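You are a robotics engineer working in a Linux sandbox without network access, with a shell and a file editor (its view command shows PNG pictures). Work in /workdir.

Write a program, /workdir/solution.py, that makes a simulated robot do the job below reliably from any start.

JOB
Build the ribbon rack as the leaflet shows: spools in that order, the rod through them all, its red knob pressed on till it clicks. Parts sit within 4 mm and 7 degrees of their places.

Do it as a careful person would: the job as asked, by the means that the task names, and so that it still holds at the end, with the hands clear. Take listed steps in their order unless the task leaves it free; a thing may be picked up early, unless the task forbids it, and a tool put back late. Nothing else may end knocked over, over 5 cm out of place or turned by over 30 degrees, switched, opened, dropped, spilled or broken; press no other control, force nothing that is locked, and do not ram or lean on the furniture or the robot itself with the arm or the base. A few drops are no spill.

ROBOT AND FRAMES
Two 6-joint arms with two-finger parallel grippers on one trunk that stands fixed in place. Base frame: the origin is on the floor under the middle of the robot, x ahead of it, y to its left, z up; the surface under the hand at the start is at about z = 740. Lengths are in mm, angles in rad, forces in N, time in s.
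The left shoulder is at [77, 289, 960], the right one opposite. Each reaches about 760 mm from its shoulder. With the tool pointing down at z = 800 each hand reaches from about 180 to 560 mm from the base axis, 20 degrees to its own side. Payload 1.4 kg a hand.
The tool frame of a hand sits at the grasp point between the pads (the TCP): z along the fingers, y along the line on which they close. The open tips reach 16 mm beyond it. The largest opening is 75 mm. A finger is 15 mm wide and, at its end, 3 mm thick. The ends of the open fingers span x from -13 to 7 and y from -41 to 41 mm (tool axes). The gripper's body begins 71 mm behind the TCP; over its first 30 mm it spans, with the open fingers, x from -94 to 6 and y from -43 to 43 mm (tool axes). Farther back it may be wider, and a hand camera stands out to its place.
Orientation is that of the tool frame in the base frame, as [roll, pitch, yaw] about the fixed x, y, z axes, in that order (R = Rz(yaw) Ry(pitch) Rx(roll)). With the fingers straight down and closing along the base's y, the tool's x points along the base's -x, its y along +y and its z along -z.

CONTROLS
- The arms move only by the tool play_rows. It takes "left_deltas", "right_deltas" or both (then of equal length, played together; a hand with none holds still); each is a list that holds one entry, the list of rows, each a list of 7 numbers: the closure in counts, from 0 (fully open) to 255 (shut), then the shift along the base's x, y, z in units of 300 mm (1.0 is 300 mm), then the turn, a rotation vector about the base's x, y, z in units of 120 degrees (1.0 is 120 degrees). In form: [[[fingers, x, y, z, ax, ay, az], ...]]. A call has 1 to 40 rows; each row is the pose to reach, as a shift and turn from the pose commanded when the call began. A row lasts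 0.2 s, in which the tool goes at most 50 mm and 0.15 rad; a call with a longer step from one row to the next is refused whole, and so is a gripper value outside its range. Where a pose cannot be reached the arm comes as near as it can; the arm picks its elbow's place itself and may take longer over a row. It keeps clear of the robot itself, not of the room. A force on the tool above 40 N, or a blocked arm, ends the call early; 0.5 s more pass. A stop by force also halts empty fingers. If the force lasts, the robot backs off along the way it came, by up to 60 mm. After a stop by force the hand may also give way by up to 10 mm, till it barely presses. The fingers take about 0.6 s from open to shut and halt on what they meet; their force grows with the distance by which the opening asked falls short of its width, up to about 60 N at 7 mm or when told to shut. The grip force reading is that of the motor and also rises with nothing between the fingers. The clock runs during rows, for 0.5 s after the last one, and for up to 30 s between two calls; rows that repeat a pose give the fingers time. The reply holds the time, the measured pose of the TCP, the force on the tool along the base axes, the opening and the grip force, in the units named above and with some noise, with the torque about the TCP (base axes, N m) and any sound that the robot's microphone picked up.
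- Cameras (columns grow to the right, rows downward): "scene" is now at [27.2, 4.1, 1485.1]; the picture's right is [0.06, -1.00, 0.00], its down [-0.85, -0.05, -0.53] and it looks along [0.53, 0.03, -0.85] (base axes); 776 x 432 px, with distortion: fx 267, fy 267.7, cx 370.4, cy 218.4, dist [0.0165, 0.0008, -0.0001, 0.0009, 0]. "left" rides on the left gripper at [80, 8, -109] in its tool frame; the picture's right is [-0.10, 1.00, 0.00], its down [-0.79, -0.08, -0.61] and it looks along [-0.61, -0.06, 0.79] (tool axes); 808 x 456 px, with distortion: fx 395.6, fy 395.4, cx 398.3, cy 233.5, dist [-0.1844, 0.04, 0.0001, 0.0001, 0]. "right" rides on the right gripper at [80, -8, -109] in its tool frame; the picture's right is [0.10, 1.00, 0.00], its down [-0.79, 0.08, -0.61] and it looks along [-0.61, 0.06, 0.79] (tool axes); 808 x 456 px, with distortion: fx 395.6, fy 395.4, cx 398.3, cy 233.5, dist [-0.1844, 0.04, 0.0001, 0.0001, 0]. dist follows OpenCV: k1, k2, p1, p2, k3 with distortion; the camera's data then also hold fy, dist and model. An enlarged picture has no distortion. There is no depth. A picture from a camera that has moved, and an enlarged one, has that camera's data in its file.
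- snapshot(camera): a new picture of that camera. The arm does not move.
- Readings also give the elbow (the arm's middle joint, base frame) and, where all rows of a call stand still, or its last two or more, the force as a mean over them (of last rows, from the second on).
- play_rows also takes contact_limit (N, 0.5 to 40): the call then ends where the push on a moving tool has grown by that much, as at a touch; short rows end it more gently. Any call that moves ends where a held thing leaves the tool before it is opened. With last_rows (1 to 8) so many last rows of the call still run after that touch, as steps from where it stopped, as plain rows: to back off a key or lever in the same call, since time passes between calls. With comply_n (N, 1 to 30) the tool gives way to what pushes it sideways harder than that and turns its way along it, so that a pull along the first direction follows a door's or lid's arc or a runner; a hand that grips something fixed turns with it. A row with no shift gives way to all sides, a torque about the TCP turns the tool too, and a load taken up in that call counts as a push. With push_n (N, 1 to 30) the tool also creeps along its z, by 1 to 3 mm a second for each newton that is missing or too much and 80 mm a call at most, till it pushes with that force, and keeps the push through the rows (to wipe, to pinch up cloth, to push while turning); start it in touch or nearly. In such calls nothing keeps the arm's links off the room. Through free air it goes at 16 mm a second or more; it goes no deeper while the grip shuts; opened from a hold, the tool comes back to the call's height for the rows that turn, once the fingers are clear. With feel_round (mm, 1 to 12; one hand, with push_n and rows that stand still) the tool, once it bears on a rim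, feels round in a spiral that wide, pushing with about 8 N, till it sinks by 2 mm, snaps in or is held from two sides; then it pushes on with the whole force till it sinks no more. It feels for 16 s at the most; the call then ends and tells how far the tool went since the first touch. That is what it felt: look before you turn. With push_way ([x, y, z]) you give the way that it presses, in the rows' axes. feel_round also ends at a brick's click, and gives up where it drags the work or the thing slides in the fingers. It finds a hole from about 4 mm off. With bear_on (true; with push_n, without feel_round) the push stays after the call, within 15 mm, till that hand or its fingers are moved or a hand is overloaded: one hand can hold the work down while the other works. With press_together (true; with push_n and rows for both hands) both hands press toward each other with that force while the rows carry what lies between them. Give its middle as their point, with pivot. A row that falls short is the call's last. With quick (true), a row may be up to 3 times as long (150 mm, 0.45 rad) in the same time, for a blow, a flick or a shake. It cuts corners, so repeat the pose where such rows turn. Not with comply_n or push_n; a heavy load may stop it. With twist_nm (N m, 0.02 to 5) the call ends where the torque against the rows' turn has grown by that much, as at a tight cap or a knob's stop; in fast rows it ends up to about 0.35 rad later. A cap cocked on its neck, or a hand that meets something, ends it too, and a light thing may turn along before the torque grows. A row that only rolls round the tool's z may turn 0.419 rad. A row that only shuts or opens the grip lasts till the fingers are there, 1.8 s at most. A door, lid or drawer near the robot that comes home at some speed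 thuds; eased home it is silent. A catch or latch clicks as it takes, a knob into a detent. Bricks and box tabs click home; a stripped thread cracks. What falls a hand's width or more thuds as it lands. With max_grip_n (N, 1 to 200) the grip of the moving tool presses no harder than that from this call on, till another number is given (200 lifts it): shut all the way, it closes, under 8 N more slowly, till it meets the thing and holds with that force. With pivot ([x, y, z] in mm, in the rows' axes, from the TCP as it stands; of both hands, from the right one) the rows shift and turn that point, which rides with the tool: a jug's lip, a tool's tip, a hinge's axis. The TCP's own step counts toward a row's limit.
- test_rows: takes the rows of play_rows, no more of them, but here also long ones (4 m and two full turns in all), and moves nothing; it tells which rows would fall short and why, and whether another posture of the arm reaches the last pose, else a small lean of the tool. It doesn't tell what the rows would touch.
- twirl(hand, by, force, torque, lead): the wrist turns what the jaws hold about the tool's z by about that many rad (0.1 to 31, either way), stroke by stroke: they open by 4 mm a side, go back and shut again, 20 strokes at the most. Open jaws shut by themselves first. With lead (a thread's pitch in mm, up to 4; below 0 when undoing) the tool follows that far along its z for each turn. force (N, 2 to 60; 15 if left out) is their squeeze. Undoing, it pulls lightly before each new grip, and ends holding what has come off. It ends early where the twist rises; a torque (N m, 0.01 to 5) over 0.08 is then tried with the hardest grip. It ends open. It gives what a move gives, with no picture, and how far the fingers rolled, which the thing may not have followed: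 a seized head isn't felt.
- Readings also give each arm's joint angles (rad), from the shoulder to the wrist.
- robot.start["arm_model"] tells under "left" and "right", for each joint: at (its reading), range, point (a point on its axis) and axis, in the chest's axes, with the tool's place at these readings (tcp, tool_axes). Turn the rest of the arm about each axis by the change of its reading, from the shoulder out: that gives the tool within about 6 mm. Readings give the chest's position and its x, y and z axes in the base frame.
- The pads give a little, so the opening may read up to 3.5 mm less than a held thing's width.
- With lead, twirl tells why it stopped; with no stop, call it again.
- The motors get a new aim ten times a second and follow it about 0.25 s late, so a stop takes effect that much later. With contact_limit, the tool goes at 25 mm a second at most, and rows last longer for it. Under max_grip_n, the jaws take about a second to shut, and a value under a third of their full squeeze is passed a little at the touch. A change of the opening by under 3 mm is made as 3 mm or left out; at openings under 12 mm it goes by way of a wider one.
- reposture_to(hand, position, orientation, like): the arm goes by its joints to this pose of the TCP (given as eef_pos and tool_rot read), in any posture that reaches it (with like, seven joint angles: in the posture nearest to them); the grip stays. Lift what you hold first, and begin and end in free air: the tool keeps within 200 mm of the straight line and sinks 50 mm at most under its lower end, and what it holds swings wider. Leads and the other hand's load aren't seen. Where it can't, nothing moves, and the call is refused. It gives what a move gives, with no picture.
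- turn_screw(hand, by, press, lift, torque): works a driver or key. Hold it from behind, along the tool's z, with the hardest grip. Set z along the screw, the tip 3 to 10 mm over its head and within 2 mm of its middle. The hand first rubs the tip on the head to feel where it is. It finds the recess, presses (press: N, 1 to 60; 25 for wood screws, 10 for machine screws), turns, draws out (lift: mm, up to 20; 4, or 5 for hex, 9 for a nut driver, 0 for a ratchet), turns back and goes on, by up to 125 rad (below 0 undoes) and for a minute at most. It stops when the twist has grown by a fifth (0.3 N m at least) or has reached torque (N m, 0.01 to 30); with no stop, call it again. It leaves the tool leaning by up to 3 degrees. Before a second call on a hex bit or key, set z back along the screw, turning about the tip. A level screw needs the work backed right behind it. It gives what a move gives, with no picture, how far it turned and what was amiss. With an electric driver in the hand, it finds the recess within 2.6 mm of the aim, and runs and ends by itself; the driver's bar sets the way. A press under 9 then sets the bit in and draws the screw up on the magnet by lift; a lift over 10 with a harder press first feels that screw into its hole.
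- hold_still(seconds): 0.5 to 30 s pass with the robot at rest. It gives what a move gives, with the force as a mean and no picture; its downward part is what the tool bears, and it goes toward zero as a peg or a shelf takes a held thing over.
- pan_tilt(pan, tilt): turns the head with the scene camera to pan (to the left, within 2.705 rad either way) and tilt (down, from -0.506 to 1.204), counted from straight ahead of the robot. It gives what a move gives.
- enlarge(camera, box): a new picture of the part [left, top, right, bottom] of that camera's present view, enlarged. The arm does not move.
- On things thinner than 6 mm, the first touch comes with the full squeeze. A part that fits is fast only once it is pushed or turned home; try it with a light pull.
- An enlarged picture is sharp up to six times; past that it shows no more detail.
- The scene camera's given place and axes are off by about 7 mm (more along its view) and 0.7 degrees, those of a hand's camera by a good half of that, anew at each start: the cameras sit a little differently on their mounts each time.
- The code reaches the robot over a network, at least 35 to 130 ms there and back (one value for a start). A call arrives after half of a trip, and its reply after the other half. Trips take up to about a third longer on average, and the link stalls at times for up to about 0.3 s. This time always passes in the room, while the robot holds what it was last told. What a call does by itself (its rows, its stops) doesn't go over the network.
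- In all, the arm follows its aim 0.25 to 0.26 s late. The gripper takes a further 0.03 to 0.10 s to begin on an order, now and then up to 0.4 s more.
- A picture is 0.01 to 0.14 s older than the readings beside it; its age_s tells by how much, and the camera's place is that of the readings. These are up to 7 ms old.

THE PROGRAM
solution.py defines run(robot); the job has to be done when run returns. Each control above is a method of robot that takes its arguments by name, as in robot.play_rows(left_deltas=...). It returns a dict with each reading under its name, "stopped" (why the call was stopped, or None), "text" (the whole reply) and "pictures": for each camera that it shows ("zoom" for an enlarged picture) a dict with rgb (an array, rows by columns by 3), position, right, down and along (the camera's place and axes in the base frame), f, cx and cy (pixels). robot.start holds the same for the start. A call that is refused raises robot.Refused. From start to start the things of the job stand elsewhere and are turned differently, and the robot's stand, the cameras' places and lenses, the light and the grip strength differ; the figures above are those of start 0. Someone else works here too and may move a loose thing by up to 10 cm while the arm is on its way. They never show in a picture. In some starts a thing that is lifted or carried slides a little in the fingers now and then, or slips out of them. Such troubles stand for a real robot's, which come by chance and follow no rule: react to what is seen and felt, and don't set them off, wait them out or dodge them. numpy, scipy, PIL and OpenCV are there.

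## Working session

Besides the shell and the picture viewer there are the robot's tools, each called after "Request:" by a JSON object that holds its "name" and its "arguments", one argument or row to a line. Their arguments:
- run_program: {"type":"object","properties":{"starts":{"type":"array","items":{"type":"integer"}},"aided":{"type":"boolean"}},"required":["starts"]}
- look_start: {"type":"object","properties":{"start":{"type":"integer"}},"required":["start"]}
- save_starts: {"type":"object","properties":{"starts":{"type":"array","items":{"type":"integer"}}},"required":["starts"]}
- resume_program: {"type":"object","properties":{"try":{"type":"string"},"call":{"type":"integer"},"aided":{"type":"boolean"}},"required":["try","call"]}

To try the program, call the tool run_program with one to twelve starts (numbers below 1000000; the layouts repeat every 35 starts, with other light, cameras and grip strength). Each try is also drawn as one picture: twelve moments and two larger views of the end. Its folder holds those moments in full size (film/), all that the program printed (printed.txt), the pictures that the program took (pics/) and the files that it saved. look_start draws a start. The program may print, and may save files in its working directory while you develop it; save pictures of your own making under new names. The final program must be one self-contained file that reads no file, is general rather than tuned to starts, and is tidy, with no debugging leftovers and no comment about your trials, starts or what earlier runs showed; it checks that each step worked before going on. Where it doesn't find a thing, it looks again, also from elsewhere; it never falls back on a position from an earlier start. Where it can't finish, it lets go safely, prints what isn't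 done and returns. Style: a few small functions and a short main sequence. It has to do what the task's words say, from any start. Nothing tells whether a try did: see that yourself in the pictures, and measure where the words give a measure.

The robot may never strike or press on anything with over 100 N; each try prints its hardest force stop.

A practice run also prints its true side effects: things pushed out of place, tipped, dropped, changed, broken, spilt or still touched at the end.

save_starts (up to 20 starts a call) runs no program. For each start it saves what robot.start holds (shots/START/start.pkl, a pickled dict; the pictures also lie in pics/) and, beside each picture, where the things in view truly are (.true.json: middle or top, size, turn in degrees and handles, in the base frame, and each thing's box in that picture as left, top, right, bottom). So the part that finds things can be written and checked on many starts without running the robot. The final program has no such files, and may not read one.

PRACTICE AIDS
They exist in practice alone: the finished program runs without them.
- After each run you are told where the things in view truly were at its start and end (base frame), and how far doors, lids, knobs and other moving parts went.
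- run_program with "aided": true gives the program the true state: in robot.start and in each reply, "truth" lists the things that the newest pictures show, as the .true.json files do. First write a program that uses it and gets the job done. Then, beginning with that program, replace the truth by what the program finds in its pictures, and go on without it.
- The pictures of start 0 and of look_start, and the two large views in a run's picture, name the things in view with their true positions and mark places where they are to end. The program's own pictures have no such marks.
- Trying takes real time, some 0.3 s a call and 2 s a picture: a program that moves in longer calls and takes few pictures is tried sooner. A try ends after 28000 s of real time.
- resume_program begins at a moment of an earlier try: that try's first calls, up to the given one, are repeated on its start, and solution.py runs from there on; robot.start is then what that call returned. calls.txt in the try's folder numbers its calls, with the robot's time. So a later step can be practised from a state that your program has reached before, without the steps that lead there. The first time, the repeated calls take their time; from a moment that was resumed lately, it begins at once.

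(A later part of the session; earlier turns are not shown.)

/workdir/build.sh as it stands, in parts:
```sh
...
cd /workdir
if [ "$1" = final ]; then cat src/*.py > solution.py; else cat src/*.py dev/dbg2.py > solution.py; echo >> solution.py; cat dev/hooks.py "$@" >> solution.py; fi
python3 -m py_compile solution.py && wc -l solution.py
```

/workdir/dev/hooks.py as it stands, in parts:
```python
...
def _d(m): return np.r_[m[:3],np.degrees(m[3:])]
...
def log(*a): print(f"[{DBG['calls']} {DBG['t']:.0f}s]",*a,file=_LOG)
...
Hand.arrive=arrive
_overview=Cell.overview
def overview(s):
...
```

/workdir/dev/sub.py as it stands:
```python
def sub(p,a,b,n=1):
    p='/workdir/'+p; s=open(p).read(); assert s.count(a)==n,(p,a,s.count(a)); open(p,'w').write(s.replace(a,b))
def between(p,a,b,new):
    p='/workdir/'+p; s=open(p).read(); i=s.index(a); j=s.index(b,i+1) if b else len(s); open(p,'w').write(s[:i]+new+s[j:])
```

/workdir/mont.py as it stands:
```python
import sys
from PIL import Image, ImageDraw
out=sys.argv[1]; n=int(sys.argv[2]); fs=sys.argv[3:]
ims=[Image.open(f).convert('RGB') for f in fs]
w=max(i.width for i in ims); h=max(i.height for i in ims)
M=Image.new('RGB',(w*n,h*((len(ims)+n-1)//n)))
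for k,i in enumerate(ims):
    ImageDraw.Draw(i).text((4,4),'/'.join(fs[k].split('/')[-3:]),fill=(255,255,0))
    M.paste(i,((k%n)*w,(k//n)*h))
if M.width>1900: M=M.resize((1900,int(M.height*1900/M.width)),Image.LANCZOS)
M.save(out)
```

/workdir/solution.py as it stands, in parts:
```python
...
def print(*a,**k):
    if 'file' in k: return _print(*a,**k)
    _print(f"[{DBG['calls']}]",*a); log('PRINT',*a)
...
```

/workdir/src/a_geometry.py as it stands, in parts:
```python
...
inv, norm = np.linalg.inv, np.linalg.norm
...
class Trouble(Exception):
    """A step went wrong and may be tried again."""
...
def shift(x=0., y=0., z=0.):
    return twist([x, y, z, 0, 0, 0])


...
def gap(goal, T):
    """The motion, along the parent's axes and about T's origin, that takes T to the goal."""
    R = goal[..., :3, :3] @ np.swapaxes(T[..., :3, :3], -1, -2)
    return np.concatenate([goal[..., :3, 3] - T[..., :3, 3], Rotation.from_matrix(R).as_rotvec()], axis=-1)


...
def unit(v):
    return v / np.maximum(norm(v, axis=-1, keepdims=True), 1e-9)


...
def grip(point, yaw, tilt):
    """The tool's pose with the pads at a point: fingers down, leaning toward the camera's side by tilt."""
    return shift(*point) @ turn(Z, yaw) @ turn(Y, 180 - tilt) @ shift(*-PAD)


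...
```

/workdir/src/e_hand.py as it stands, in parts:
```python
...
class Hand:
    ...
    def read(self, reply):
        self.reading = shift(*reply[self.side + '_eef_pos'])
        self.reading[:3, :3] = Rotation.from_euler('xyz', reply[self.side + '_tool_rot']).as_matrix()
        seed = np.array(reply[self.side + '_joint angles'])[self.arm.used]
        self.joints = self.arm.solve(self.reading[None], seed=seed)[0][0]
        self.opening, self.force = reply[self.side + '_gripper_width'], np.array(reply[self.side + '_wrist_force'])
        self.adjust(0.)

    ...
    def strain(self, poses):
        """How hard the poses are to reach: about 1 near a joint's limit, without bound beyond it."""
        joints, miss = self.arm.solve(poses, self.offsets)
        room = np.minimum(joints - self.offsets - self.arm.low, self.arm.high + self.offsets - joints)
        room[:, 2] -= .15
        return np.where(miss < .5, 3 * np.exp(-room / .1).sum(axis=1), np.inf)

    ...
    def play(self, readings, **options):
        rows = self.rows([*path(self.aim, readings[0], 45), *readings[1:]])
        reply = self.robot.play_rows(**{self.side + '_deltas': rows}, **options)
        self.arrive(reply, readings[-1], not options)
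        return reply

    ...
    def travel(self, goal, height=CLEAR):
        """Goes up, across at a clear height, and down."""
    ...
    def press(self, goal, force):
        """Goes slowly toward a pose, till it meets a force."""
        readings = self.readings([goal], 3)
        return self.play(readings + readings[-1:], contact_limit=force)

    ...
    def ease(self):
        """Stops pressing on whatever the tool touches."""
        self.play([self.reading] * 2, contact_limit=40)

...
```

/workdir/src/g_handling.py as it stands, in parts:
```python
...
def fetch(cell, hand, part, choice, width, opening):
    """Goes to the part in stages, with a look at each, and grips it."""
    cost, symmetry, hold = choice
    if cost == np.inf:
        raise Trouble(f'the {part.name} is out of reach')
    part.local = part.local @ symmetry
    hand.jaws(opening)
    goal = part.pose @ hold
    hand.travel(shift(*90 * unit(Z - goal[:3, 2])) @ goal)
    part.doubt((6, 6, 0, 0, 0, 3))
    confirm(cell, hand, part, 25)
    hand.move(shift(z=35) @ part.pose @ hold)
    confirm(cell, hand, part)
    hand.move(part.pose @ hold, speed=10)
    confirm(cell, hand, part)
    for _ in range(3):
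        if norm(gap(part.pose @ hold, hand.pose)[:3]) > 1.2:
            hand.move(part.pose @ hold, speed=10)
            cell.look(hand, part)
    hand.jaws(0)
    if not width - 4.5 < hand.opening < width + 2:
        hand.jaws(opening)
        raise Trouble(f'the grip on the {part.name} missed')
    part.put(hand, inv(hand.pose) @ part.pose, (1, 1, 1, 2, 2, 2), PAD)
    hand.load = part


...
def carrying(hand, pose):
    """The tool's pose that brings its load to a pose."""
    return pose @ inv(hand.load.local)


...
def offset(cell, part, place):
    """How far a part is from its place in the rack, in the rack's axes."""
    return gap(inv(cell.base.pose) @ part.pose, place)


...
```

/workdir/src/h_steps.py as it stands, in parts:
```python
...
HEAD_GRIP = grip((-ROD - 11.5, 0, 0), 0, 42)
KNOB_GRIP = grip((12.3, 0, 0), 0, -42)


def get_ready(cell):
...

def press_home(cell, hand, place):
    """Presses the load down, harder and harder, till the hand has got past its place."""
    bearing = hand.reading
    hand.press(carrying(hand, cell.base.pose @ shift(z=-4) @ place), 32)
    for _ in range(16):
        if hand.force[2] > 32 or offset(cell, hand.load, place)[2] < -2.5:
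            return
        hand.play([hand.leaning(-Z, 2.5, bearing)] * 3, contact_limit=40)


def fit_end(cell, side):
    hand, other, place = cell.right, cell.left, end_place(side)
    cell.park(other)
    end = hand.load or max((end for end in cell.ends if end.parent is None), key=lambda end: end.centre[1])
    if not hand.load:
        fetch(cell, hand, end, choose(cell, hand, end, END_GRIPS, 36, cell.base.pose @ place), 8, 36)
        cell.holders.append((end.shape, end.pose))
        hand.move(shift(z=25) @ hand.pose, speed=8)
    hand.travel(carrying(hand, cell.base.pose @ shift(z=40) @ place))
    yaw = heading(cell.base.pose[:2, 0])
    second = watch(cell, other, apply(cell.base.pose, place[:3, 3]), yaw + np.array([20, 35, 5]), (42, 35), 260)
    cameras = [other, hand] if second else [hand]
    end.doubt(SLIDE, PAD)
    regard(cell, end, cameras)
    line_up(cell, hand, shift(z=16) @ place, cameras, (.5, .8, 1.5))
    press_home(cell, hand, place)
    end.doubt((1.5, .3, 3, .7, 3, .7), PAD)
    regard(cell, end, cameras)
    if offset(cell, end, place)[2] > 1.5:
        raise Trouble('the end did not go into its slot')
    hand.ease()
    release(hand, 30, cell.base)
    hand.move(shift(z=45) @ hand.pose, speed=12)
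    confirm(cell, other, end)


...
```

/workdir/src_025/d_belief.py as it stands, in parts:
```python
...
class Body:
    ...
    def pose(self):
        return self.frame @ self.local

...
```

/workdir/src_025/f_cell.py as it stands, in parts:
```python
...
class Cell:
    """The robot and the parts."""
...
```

```bash
cd /workdir && awk -F'[][ ]' '$2>=198 && $2<=228' runs/027_start9/log.txt | cut -c1-130; python3 mont.py /tmp/a.png 3 runs/027_start9/looks/0{25,26,27}.jpg; for s in 3 9 13 14; do grep -B1 "call {'contact_limit': 32}" runs/027_start$s/log.txt | cut -c1-120; done
```

```text
[199 245s]  look 85 right base ok 0.80 0.36 [ 3.7 -1.8  2.  -0.1 -0.1 -0.2]
[200 245s]  look 86 right red spool ok 0.83 0.19 [ 1.7  1.9 -0.4  0.6 -0.   0.2]
[201 245s]  look 87 left base ok 0.79 0.29 [ 2.3  3.6  0.1  0.3 -0.2  0.4]
[202 245s]  look 88 left red spool ok 0.60 0.60 [-0.8 -1.8 -0.4 -0.6 -0.3 -0.3]
[203 249s]   = offset ('red spool', array([ 0.9, -0.8, -0. ,  0.2, -0.2,  0. ]))
[204 250s]   = offset ('red spool', array([ 0.4, -0.2, -0.8,  0.1, -0.1,  0.1]))
[205 250s]  look 89 right base ok 0.80 0.80 [ 0.  -0.1 -0.1  0.   0.1  0. ]
[206 250s]  look 90 right red spool ok 0.81 0.07 [0.7 1.  0.1 0.3 0.  0.1]
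[207 250s]  look 91 left base ok 0.81 0.40 [ 0.3  0.9  0.   0.1 -0.   0.1]
[208 250s]  look 92 left red spool ok 0.65 0.65 [ 0.1 -0.4 -0.4 -0.2 -0.1 -0.2]
[208 250s]   = offset ('red spool', array([ 0.1,  0.2, -0.4,  0.1, -0.1,  0. ]))
[210 255s]   = offset ('red spool', array([-0. ,  1.7, -0.4,  0.1, -0.1,  0.2]))
[211 256s]   = offset ('red spool', array([ 0.5,  0.7,  0.2, -0.3,  0.1,  0.1]))
[212 256s]  look 93 right base ok 0.76 0.76 [-0.  -0.  -0.1  0.   0.   0. ]
[213 256s]  look 94 right red spool ok 0.84 -0.00 [ 0.6  0.6  0.1  0.2 -0.   0.3]
[214 256s]  look 95 left base ok 0.85 -0.08 [-0.2  0.1  0.3 -0.   0.   0. ]
[215 256s]  look 96 left red spool ok 0.60 0.60 [-0.  -0.  -0.1 -0.  -0.  -0.1]
[215 256s]   = offset ('red spool', array([ 0.2,  1.5,  0.1, -0.2,  0.1,  0.2]))
[216 259s]   = offset ('red spool', array([-0.1, -0.6, -1.1, -0.1,  0.3,  0.1]))
[217 259s]  look 97 right base ok 0.76 0.76 [ 0.  -0.  -0.1  0.   0.   0. ]
[218 259s]  look 98 right red spool ok 0.83 0.09 [-0.2  0.8 -0.1  0.2  0.1  0.2]
[219 259s]  look 99 left base ok 0.82 0.82 [-0.2 -0.   0.4  0.1 -0.  -0.1]
[220 259s]  look 100 left red spool ok 0.60 0.60 [-0.   0.  -0.1 -0.  -0.  -0.1]
[220 259s]   = offset ('red spool', array([-1. , -0.4, -1.4, -0.2,  0.3,  0.2]))
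[221 262s]   = offset ('red spool', array([ 0.6, -1. , -0.4, -0. ,  0.2, -0.2]))
[222 263s]   = offset ('red spool', array([ 0.3,  0.4,  0.2,  0.1,  0.2, -0.1]))
[223 263s]  look 101 right base ok 0.75 0.75 [-0.  -0.  -0.1  0.   0.   0. ]
[224 263s]  look 102 right red spool ok 0.85 -0.03 [ 0.3 -0.4 -0.3  0.  -0.  -0. ]
[225 263s]  look 103 left base ok 0.84 0.84 [ 0.4  0.9 -0.3  0.1 -0.   0.1]
[226 263s]  look 104 left red spool ok 0.62 0.62 [-0.  -0.  -0.1 -0.  -0.  -0.1]
[226 263s]   = offset ('red spool', array([ 1.2, -0. ,  0.3,  0.1,  0.1, -0.3]))
[227 267s]   = offset ('red spool', array([-1.2,  0.6, -0.5, -0.2, -0.2,  0.1]))
[228 268s]   = offset ('red spool', array([ 0.3,  0.5,  0.8, -0. , -0.2,  0.1]))
[107 132s]   = offset ('end', array([ 0.2,  0.5,  0. ,  0.1,  0.1, -0.2]))
[108 136s]    call {'contact_limit': 32} F [[-0.2, -0.5, 3.9]]
--
[160 189s]   = offset ('end', array([ 0.3, -0. ,  0.3, -0. ,  0. , -0. ]))
[161 193s]    call {'contact_limit': 32} F [[-0.5, 0.1, 0.1]]
[110 139s]   = offset ('end', array([-0. , -0. ,  0.9, -0.3, -0.1, -0.2]))
[111 143s]    call {'contact_limit': 32} F [[-0.4, -0.2, 6.4]]
--
[171 204s]   = offset ('end', array([-0.1, -0.6, -1.3, -0.2, -0.2, -0.1]))
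[172 208s]    call {'contact_limit': 32} F [[0.0, -0.1, 3.5]]
[96 118s]   = offset ('end', array([ 0.3,  0.4, -1.1, -0. ,  0. , -0.1]))
[97 122s]    call {'contact_limit': 32} F [[-2.5, -1.4, 18.4]]
--
[150 175s]   = offset ('end', array([ 0. , -0.1, -0.5,  0.1, -0. ,  0. ]))
[151 180s]    call {'contact_limit': 32} F [[1.7, 2.7, 6.7]]
[138 163s]   = offset ('end', array([-0.6,  0.5, -0.6,  0.2,  0.1, -0. ]))
[139 166s]    call {'contact_limit': 32} F [[-2.5, -2.1, 13.9]]
--
[206 228s]   = offset ('end', array([-0.2, -0.9, -0.6, -0.2, -0.1, -0. ]))
[207 232s]    call {'contact_limit': 32} F [[-6.2, -7.8, 10.0]]
```

View /tmp/a.png

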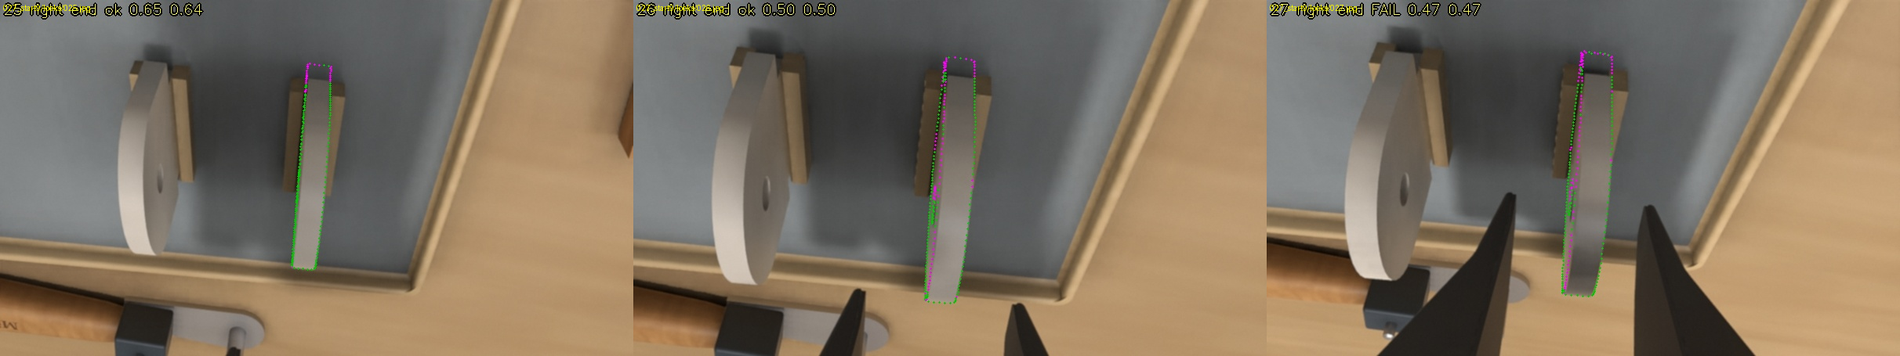

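```bash
cd /workdir && awk -F'[][ ]' '($2>=195 && $2<=232) || ($2>=132 && $2<=153)' runs/027_start14/log.txt | cut -c1-130; cd runs/027_start14; ls looks | head -0
```

```text
[132 161s]   = offset ('end', array([ 0.4, -0.6, -1. , -0.3, -0.2, -0.1]))
[133 162s]   = offset ('end', array([ 0. , -0.2, -1.6,  0.1,  0. , -0.1]))
[134 163s]   = offset ('end', array([-0.1,  0.1, -1.2,  0.1,  0. , -0.1]))
[135 163s]  look 51 left base ok 0.78 0.78 [-0.1  0.2 -0.2  0.   0.   0. ]
[136 163s]  look 52 left end ok 0.84 0.82 [ 0.1  0.7  0.4  0.  -0.1  0.2]
[137 163s]  look 53 right base ok 0.83 0.22 [-0.2 -0.  -0.4 -0.1  0.   0.1]
[138 163s]  look 54 right end ok 0.86 0.86 [ 0.  -0.  -0.   0.1  0.  -0. ]
[138 163s]   = offset ('end', array([-0.6,  0.5, -0.6,  0.2,  0.1, -0. ]))
[139 166s]    call {'contact_limit': 32} F [[-2.5, -2.1, 13.9]]
[139 166s]   = offset ('end', array([-0.2,  0.8,  7.9,  0.3, -0.1,  0.1]))
[140 168s]    call {'contact_limit': 40} F [[-6.1, -5.9, 15.0]]
[140 168s]   = offset ('end', array([ 0.7,  0.3,  6.8,  0.5, -0.1,  0.3]))
[141 169s]    call {'contact_limit': 40} F [[-6.0, -6.0, 16.1]]
[141 169s]   = offset ('end', array([ 1.2,  0.5,  6.4,  0.3, -0.2,  0.2]))
[142 170s]    call {'contact_limit': 40} F [[-6.4, -5.1, 18.1]]
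[142 170s]   = offset ('end', array([ 2. ,  0.1,  5.7,  0.6, -0. ,  0.3]))
[143 171s]    call {'contact_limit': 40} F [[-4.4, -4.6, 22.6]]
[143 171s]   = offset ('end', array([ 2.1, -0.2,  4.9,  0.7,  0.1,  0. ]))
[144 172s]    call {'contact_limit': 40} F [[-3.2, -2.6, 12.2]]
[144 172s]   = offset ('end', array([ 2.1, -0.4, -3.5,  0.4,  0.4, -0.6]))
[145 172s]  look 55 left base ok 0.71 0.71 [-0.4  0.2 -0.3  0.1  0.  -0.1]
[146 172s]  look 56 left end ok 0.89 0.35 [-0.2  2.   2.6  0.1  0.9  0.5]
[147 172s]  look 57 right base ok 0.83 0.35 [-0.1  0.2 -1.1  0.2  0.2 -0.3]
[148 172s]  look 58 right end ok 0.94 0.94 [ 0.  -0.1  0.1 -0.   0.  -0.1]
[148 172s]   = offset ('end', array([ 0.4,  0.2, -0.9, -0.4,  0.5, -0.1]))
[149 175s]    call {'contact_limit': 40} F [[2.2, 2.1, 2.4]]
[153 179s]  look 59 left end ok 0.86 0.31 [-1.5  0.3 -2.2 -0.4 -0.4 -0.2]
[153 179s] >> fit_end -1
[195 222s]  look 77 left end ok 0.72 0.17 [ 1.  -0.6 -0.1 -0.2 -0.2  0. ]
[196 222s]  look 78 right base ok 0.83 0.60 [ 0.2 -0.1  0.2 -0.1 -0.1  0.1]
[197 222s]  look 79 right end ok 0.81 0.81 [-0.  -0.   0.   0.1  0.  -0.1]
[197 222s]   = offset ('end', array([ 1. ,  0.2,  0.2,  0. , -0.1,  0.2]))
[198 225s]   = offset ('end', array([-0.1,  1.1,  1.3,  0.1,  0.2,  0.2]))
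[199 226s]   = offset ('end', array([-1.3,  0.5,  0.3, -0. ,  0.1, -0.2]))
[200 227s]   = offset ('end', array([-0.4, -0.7, -2. , -0.3, -0. , -0.2]))
[201 228s]   = offset ('end', array([ 0.6, -0.6, -1. , -0.1, -0.3,  0.2]))
[202 228s]   = offset ('end', array([-0.7,  1.2,  2. ,  0.1,  0.2, -0.1]))
[203 228s]  look 80 left base ok 0.86 0.86 [-0.  -0.1  0.1  0.1  0.  -0. ]
[204 228s]  look 81 left end ok 0.73 0.17 [-1.4 -1.5 -3.  -0.6  0.1  0.3]
[205 228s]  look 82 right base ok 0.79 0.44 [ 0.6 -0.6 -0.2 -0.2 -0.   0.2]
[206 228s]  look 83 right end ok 0.86 0.86 [-0.   0.   0.   0.1  0.  -0.1]
[206 228s]   = offset ('end', array([-0.2, -0.9, -0.6, -0.2, -0.1, -0. ]))
[207 232s]    call {'contact_limit': 32} F [[-6.2, -7.8, 10.0]]
[207 232s]   = offset ('end', array([ 1.7,  0.3,  6. ,  0.6, -0.7,  0.1]))
[208 233s]    call {'contact_limit': 40} F [[-6.3, -4.8, 12.1]]
[208 233s]   = offset ('end', array([ 1.9,  0.1,  5.5,  0.6, -0.5,  0.3]))
[209 235s]    call {'contact_limit': 40} F [[-3.3, -1.7, 14.3]]
[209 235s]   = offset ('end', array([ 2.5, -0.4,  5. ,  0.5,  0.1,  0.2]))
[210 236s]    call {'contact_limit': 40} F [[-6.3, -5.8, 15.0]]
[210 236s]   = offset ('end', array([ 2.3, -0.3,  4.5,  0.3, -0.2,  0.2]))
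[211 237s]    call {'contact_limit': 40} F [[-6.6, -5.8, 16.1]]
[211 237s]   = offset ('end', array([ 2.2, -0.4,  4.1, -0.1, -0. , -0.1]))
[212 238s]    call {'contact_limit': 40} F [[-3.4, -3.5, 20.3]]
[212 238s]   = offset ('end', array([ 2.9, -1.3,  3.1,  0.3,  0.1, -0.1]))
[213 239s]    call {'contact_limit': 40} F [[-5.5, -5.2, 20.3]]
[213 239s]   = offset ('end', array([ 3.1, -1.1,  2.7,  0. , -0. , -0.2]))
[214 240s]    call {'contact_limit': 40} F [[-6.9, -6.6, 21.5]]
[214 240s]   = offset ('end', array([ 3.2, -1.8,  2. ,  0.2,  0.1,  0. ]))
[215 242s]    call {'contact_limit': 40} F [[-5.8, -5.2, 23.2]]
[215 242s]   = offset ('end', array([ 3.4, -2.4,  1.1,  0.5, -0.1, -0.2]))
[216 243s]    call {'contact_limit': 40} F [[-4.7, -6.0, 15.8]]
[216 243s]   = offset ('end', array([ 3.4, -3.3, -8.2, -0.3,  0.2, -0.1]))
[217 243s]  look 84 left base ok 0.79 0.79 [-0.4 -0.2 -0.2 -0.  -0.   0.3]
[218 243s]  look 85 left end ok 0.72 0.23 [1.6 3.8 7.7 0.7 0.  0.3]
[219 243s]  look 86 right base ok 0.84 0.41 [-0.6 -0.1 -1.5  0.2  0.3  0.3]
[220 243s]  look 87 right end ok 0.93 0.93 [-0.1  0.1 -0.   0.1  0.1 -0.1]
[220 243s]   = offset ('end', array([ 0.3, -0.6, -0.4, -0.1,  0.8,  0. ]))
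[221 246s]    call {'contact_limit': 40} F [[-3.4, -5.5, 2.3]]
[225 250s]  look 88 left end ok 0.76 0.22 [-1.8  0.1 -3.2 -1.1 -0.2  0.2]
[225 250s] >> fit_spool 0
[227 257s]   = choose ('left', 0.8, 'z', array([ -0.,   3., -10.]), 'yaw', 94)
[227 257s] >> fetch left red spool  53 75
[231 263s]      tint red 0.41
[231 263s]  look 89 left red spool ok 0.78 0.14 [-8.7  1.7  2.1 -0.4  0.   0.3]
```

```bash
cd /workdir && cat > /tmp/e.py <<'E'
import numpy as np
def run(robot):
    r=robot.start
    print(r['right_eef_pos'],r['right_wrist_force'],r['right_tool_rot'])
    X=np.array([.17,-.98,0]); Y=np.array([.98,.17,0]); Z=np.array([0,0,1.])
    for d in [4*Z,3*X,-6*X,3*X,3*Y,-6*Y,3*Y,6*X,-12*X,6*X,6*Y,-12*Y,6*Y]:
        r=robot.play_rows(right_deltas=[[[255,*map(float,d/300),0,0,0]]*3])
        print(d.round(),r['right_eef_pos'],r['right_wrist_force'],r['right_tool_rot'],r.get('heard'),r['stopped'])
        if r['stopped'] or r['right_eef_pos'][2]<812: break
E
cp /tmp/e.py solution.py
```

```text
(no output)
```

Request:
{"name": "resume_program", "arguments": {
  "try": "025_start5",
  "call": 170
}}

```text
start 5: the program ran to its end; ended at 215 s after 3 calls; force stops 0; side effects: rr end b is still touched; picture: runs/028_start5/film.png
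truly, at the start (base frame, mm): ribbon rack base middle [558.0, 28.0, 759.0], turned 60.0 degrees; red ribbon spool middle [586.0, 231.0, 773.0], turned 4.0 degrees; yellow ribbon spool middle [450.0, 321.0, 773.0], turned 4.0 degrees; teal ribbon spool middle [579.0, 331.0, 773.0], turned 4.0 degrees; purple ribbon spool middle [457.0, 222.0, 773.0], turned 4.0 degrees; white rack end middle [587.0, -192.0, 781.0], turned -98.0 degrees; white rack end middle [579.0, -252.0, 781.0], turned -98.0 degrees; wooden ribbon rod middle [441.0, -228.0, 760.0], turned -94.0 degrees; red end knob middle [522.0, -305.0, 754.0], turned -98.0 degrees; ribbon spool tray middle [518.0, 276.0, 749.0], turned -86.0 degrees; ribbon rod tray middle [510.0, -238.0, 748.0], turned -98.0 degrees
truly, at the end (base frame, mm): ribbon rack base middle [485.0, 26.0, 759.0], turned -80.0 degrees; red ribbon spool middle [586.0, 231.0, 773.0], turned 4.0 degrees; yellow ribbon spool middle [450.0, 321.0, 773.0], turned 4.0 degrees; teal ribbon spool middle [579.0, 331.0, 773.0], turned 4.0 degrees; purple ribbon spool middle [457.0, 222.0, 773.0], turned 4.0 degrees; white rack end middle [496.0, -32.0, 781.0], turned -80.0 degrees; white rack end middle [475.0, 85.0, 781.0], turned -80.0 degrees; wooden ribbon rod middle [441.0, -228.0, 760.0], turned -90.0 degrees; red end knob middle [522.0, -305.0, 754.0], turned -98.0 degrees; ribbon spool tray middle [518.0, 276.0, 749.0], turned -86.0 degrees; iron type holder middle [740.0, 240.0, 750.0], turned -90.0 degrees; ribbon rod tray middle [510.0, -238.0, 748.0], turned -98.0 degrees
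[470.2, 81.0, 817.4] [-3.8, -2.4, 17.5] [-3.13, 0.454, -2.885]
[0. 0. 4.] [470.0, 81.1, 818.0] [-4.7, -4.2, 13.3] [-3.129, 0.456, -2.885] None None
[ 1. -3.  0.] [470.3, 80.0, 818.0] [-3.9, -0.7, 13.7] [-3.133, 0.457, -2.887] None None
[-1.  6. -0.] [468.9, 83.1, 810.6] [-2.6, -4.2, 4.7] [-3.129, 0.445, -2.887] None None
```

```bash
cd /workdir && python3 - <<'E'
exec(open('dev/sub.py').read())
p='src/h_steps.py'
between(p,'def press_home(','def fit_end(','''def press_home(cell, hand, place):
    """Presses the load down into its place; where it catches on an edge, rocks it from side to side."""
    hand.press(carrying(hand, cell.base.pose @ shift(z=-8) @ place), 32)
    for _ in range(6):
        if offset(cell, hand.load, place)[2] < .5:
            break
        hand.play([shift(*cell.base.pose[:3, :3] @ (x, y, -1.5)) @ hand.aim for x, y in ROCKING], contact_limit=40)
    hand.ease()


''')
sub(p,'''KNOB_GRIP = grip((12.3, 0, 0), 0, -42)
''','''KNOB_GRIP = grip((12.3, 0, 0), 0, -42)
ROCKING = np.repeat([(3.5, 0), (-3.5, 0), (0, 3), (0, -3), (0, 0)], 2, axis=0)
''')
sub(p,'''        raise Trouble('the end did not go into its slot')
    hand.ease()
''','''        raise Trouble('the end did not go into its slot')
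''')
sub('src/g_handling.py','''    hand.travel(shift(*90 * unit(Z - goal[:3, 2])) @ goal)
''','''    aside = np.array([shift(*90 * unit(Z - goal[:3, 2])) @ goal @ shift(y=y) for y in (-35, 35)])
    hand.travel(aside[hand.strain(aside).argmin()])
''')
sub('dev/hooks.py','''_overview=Cell.overview''','''_look=Cell.look
def look(s,camera,part,*a,**k):
    b=part.local.copy(); r=_look(s,camera,part,*a,**k)
    if isinstance(part.parent,Hand):
        e=_d(gap(part.local,b))
        if norm(e[:3])>2 or norm(e[3:])>3: log('   SLID',part.name,e)
    return r
Cell.look=look
_overview=Cell.overview''')
E
./build.sh
```

```text
1398 solution.py
```

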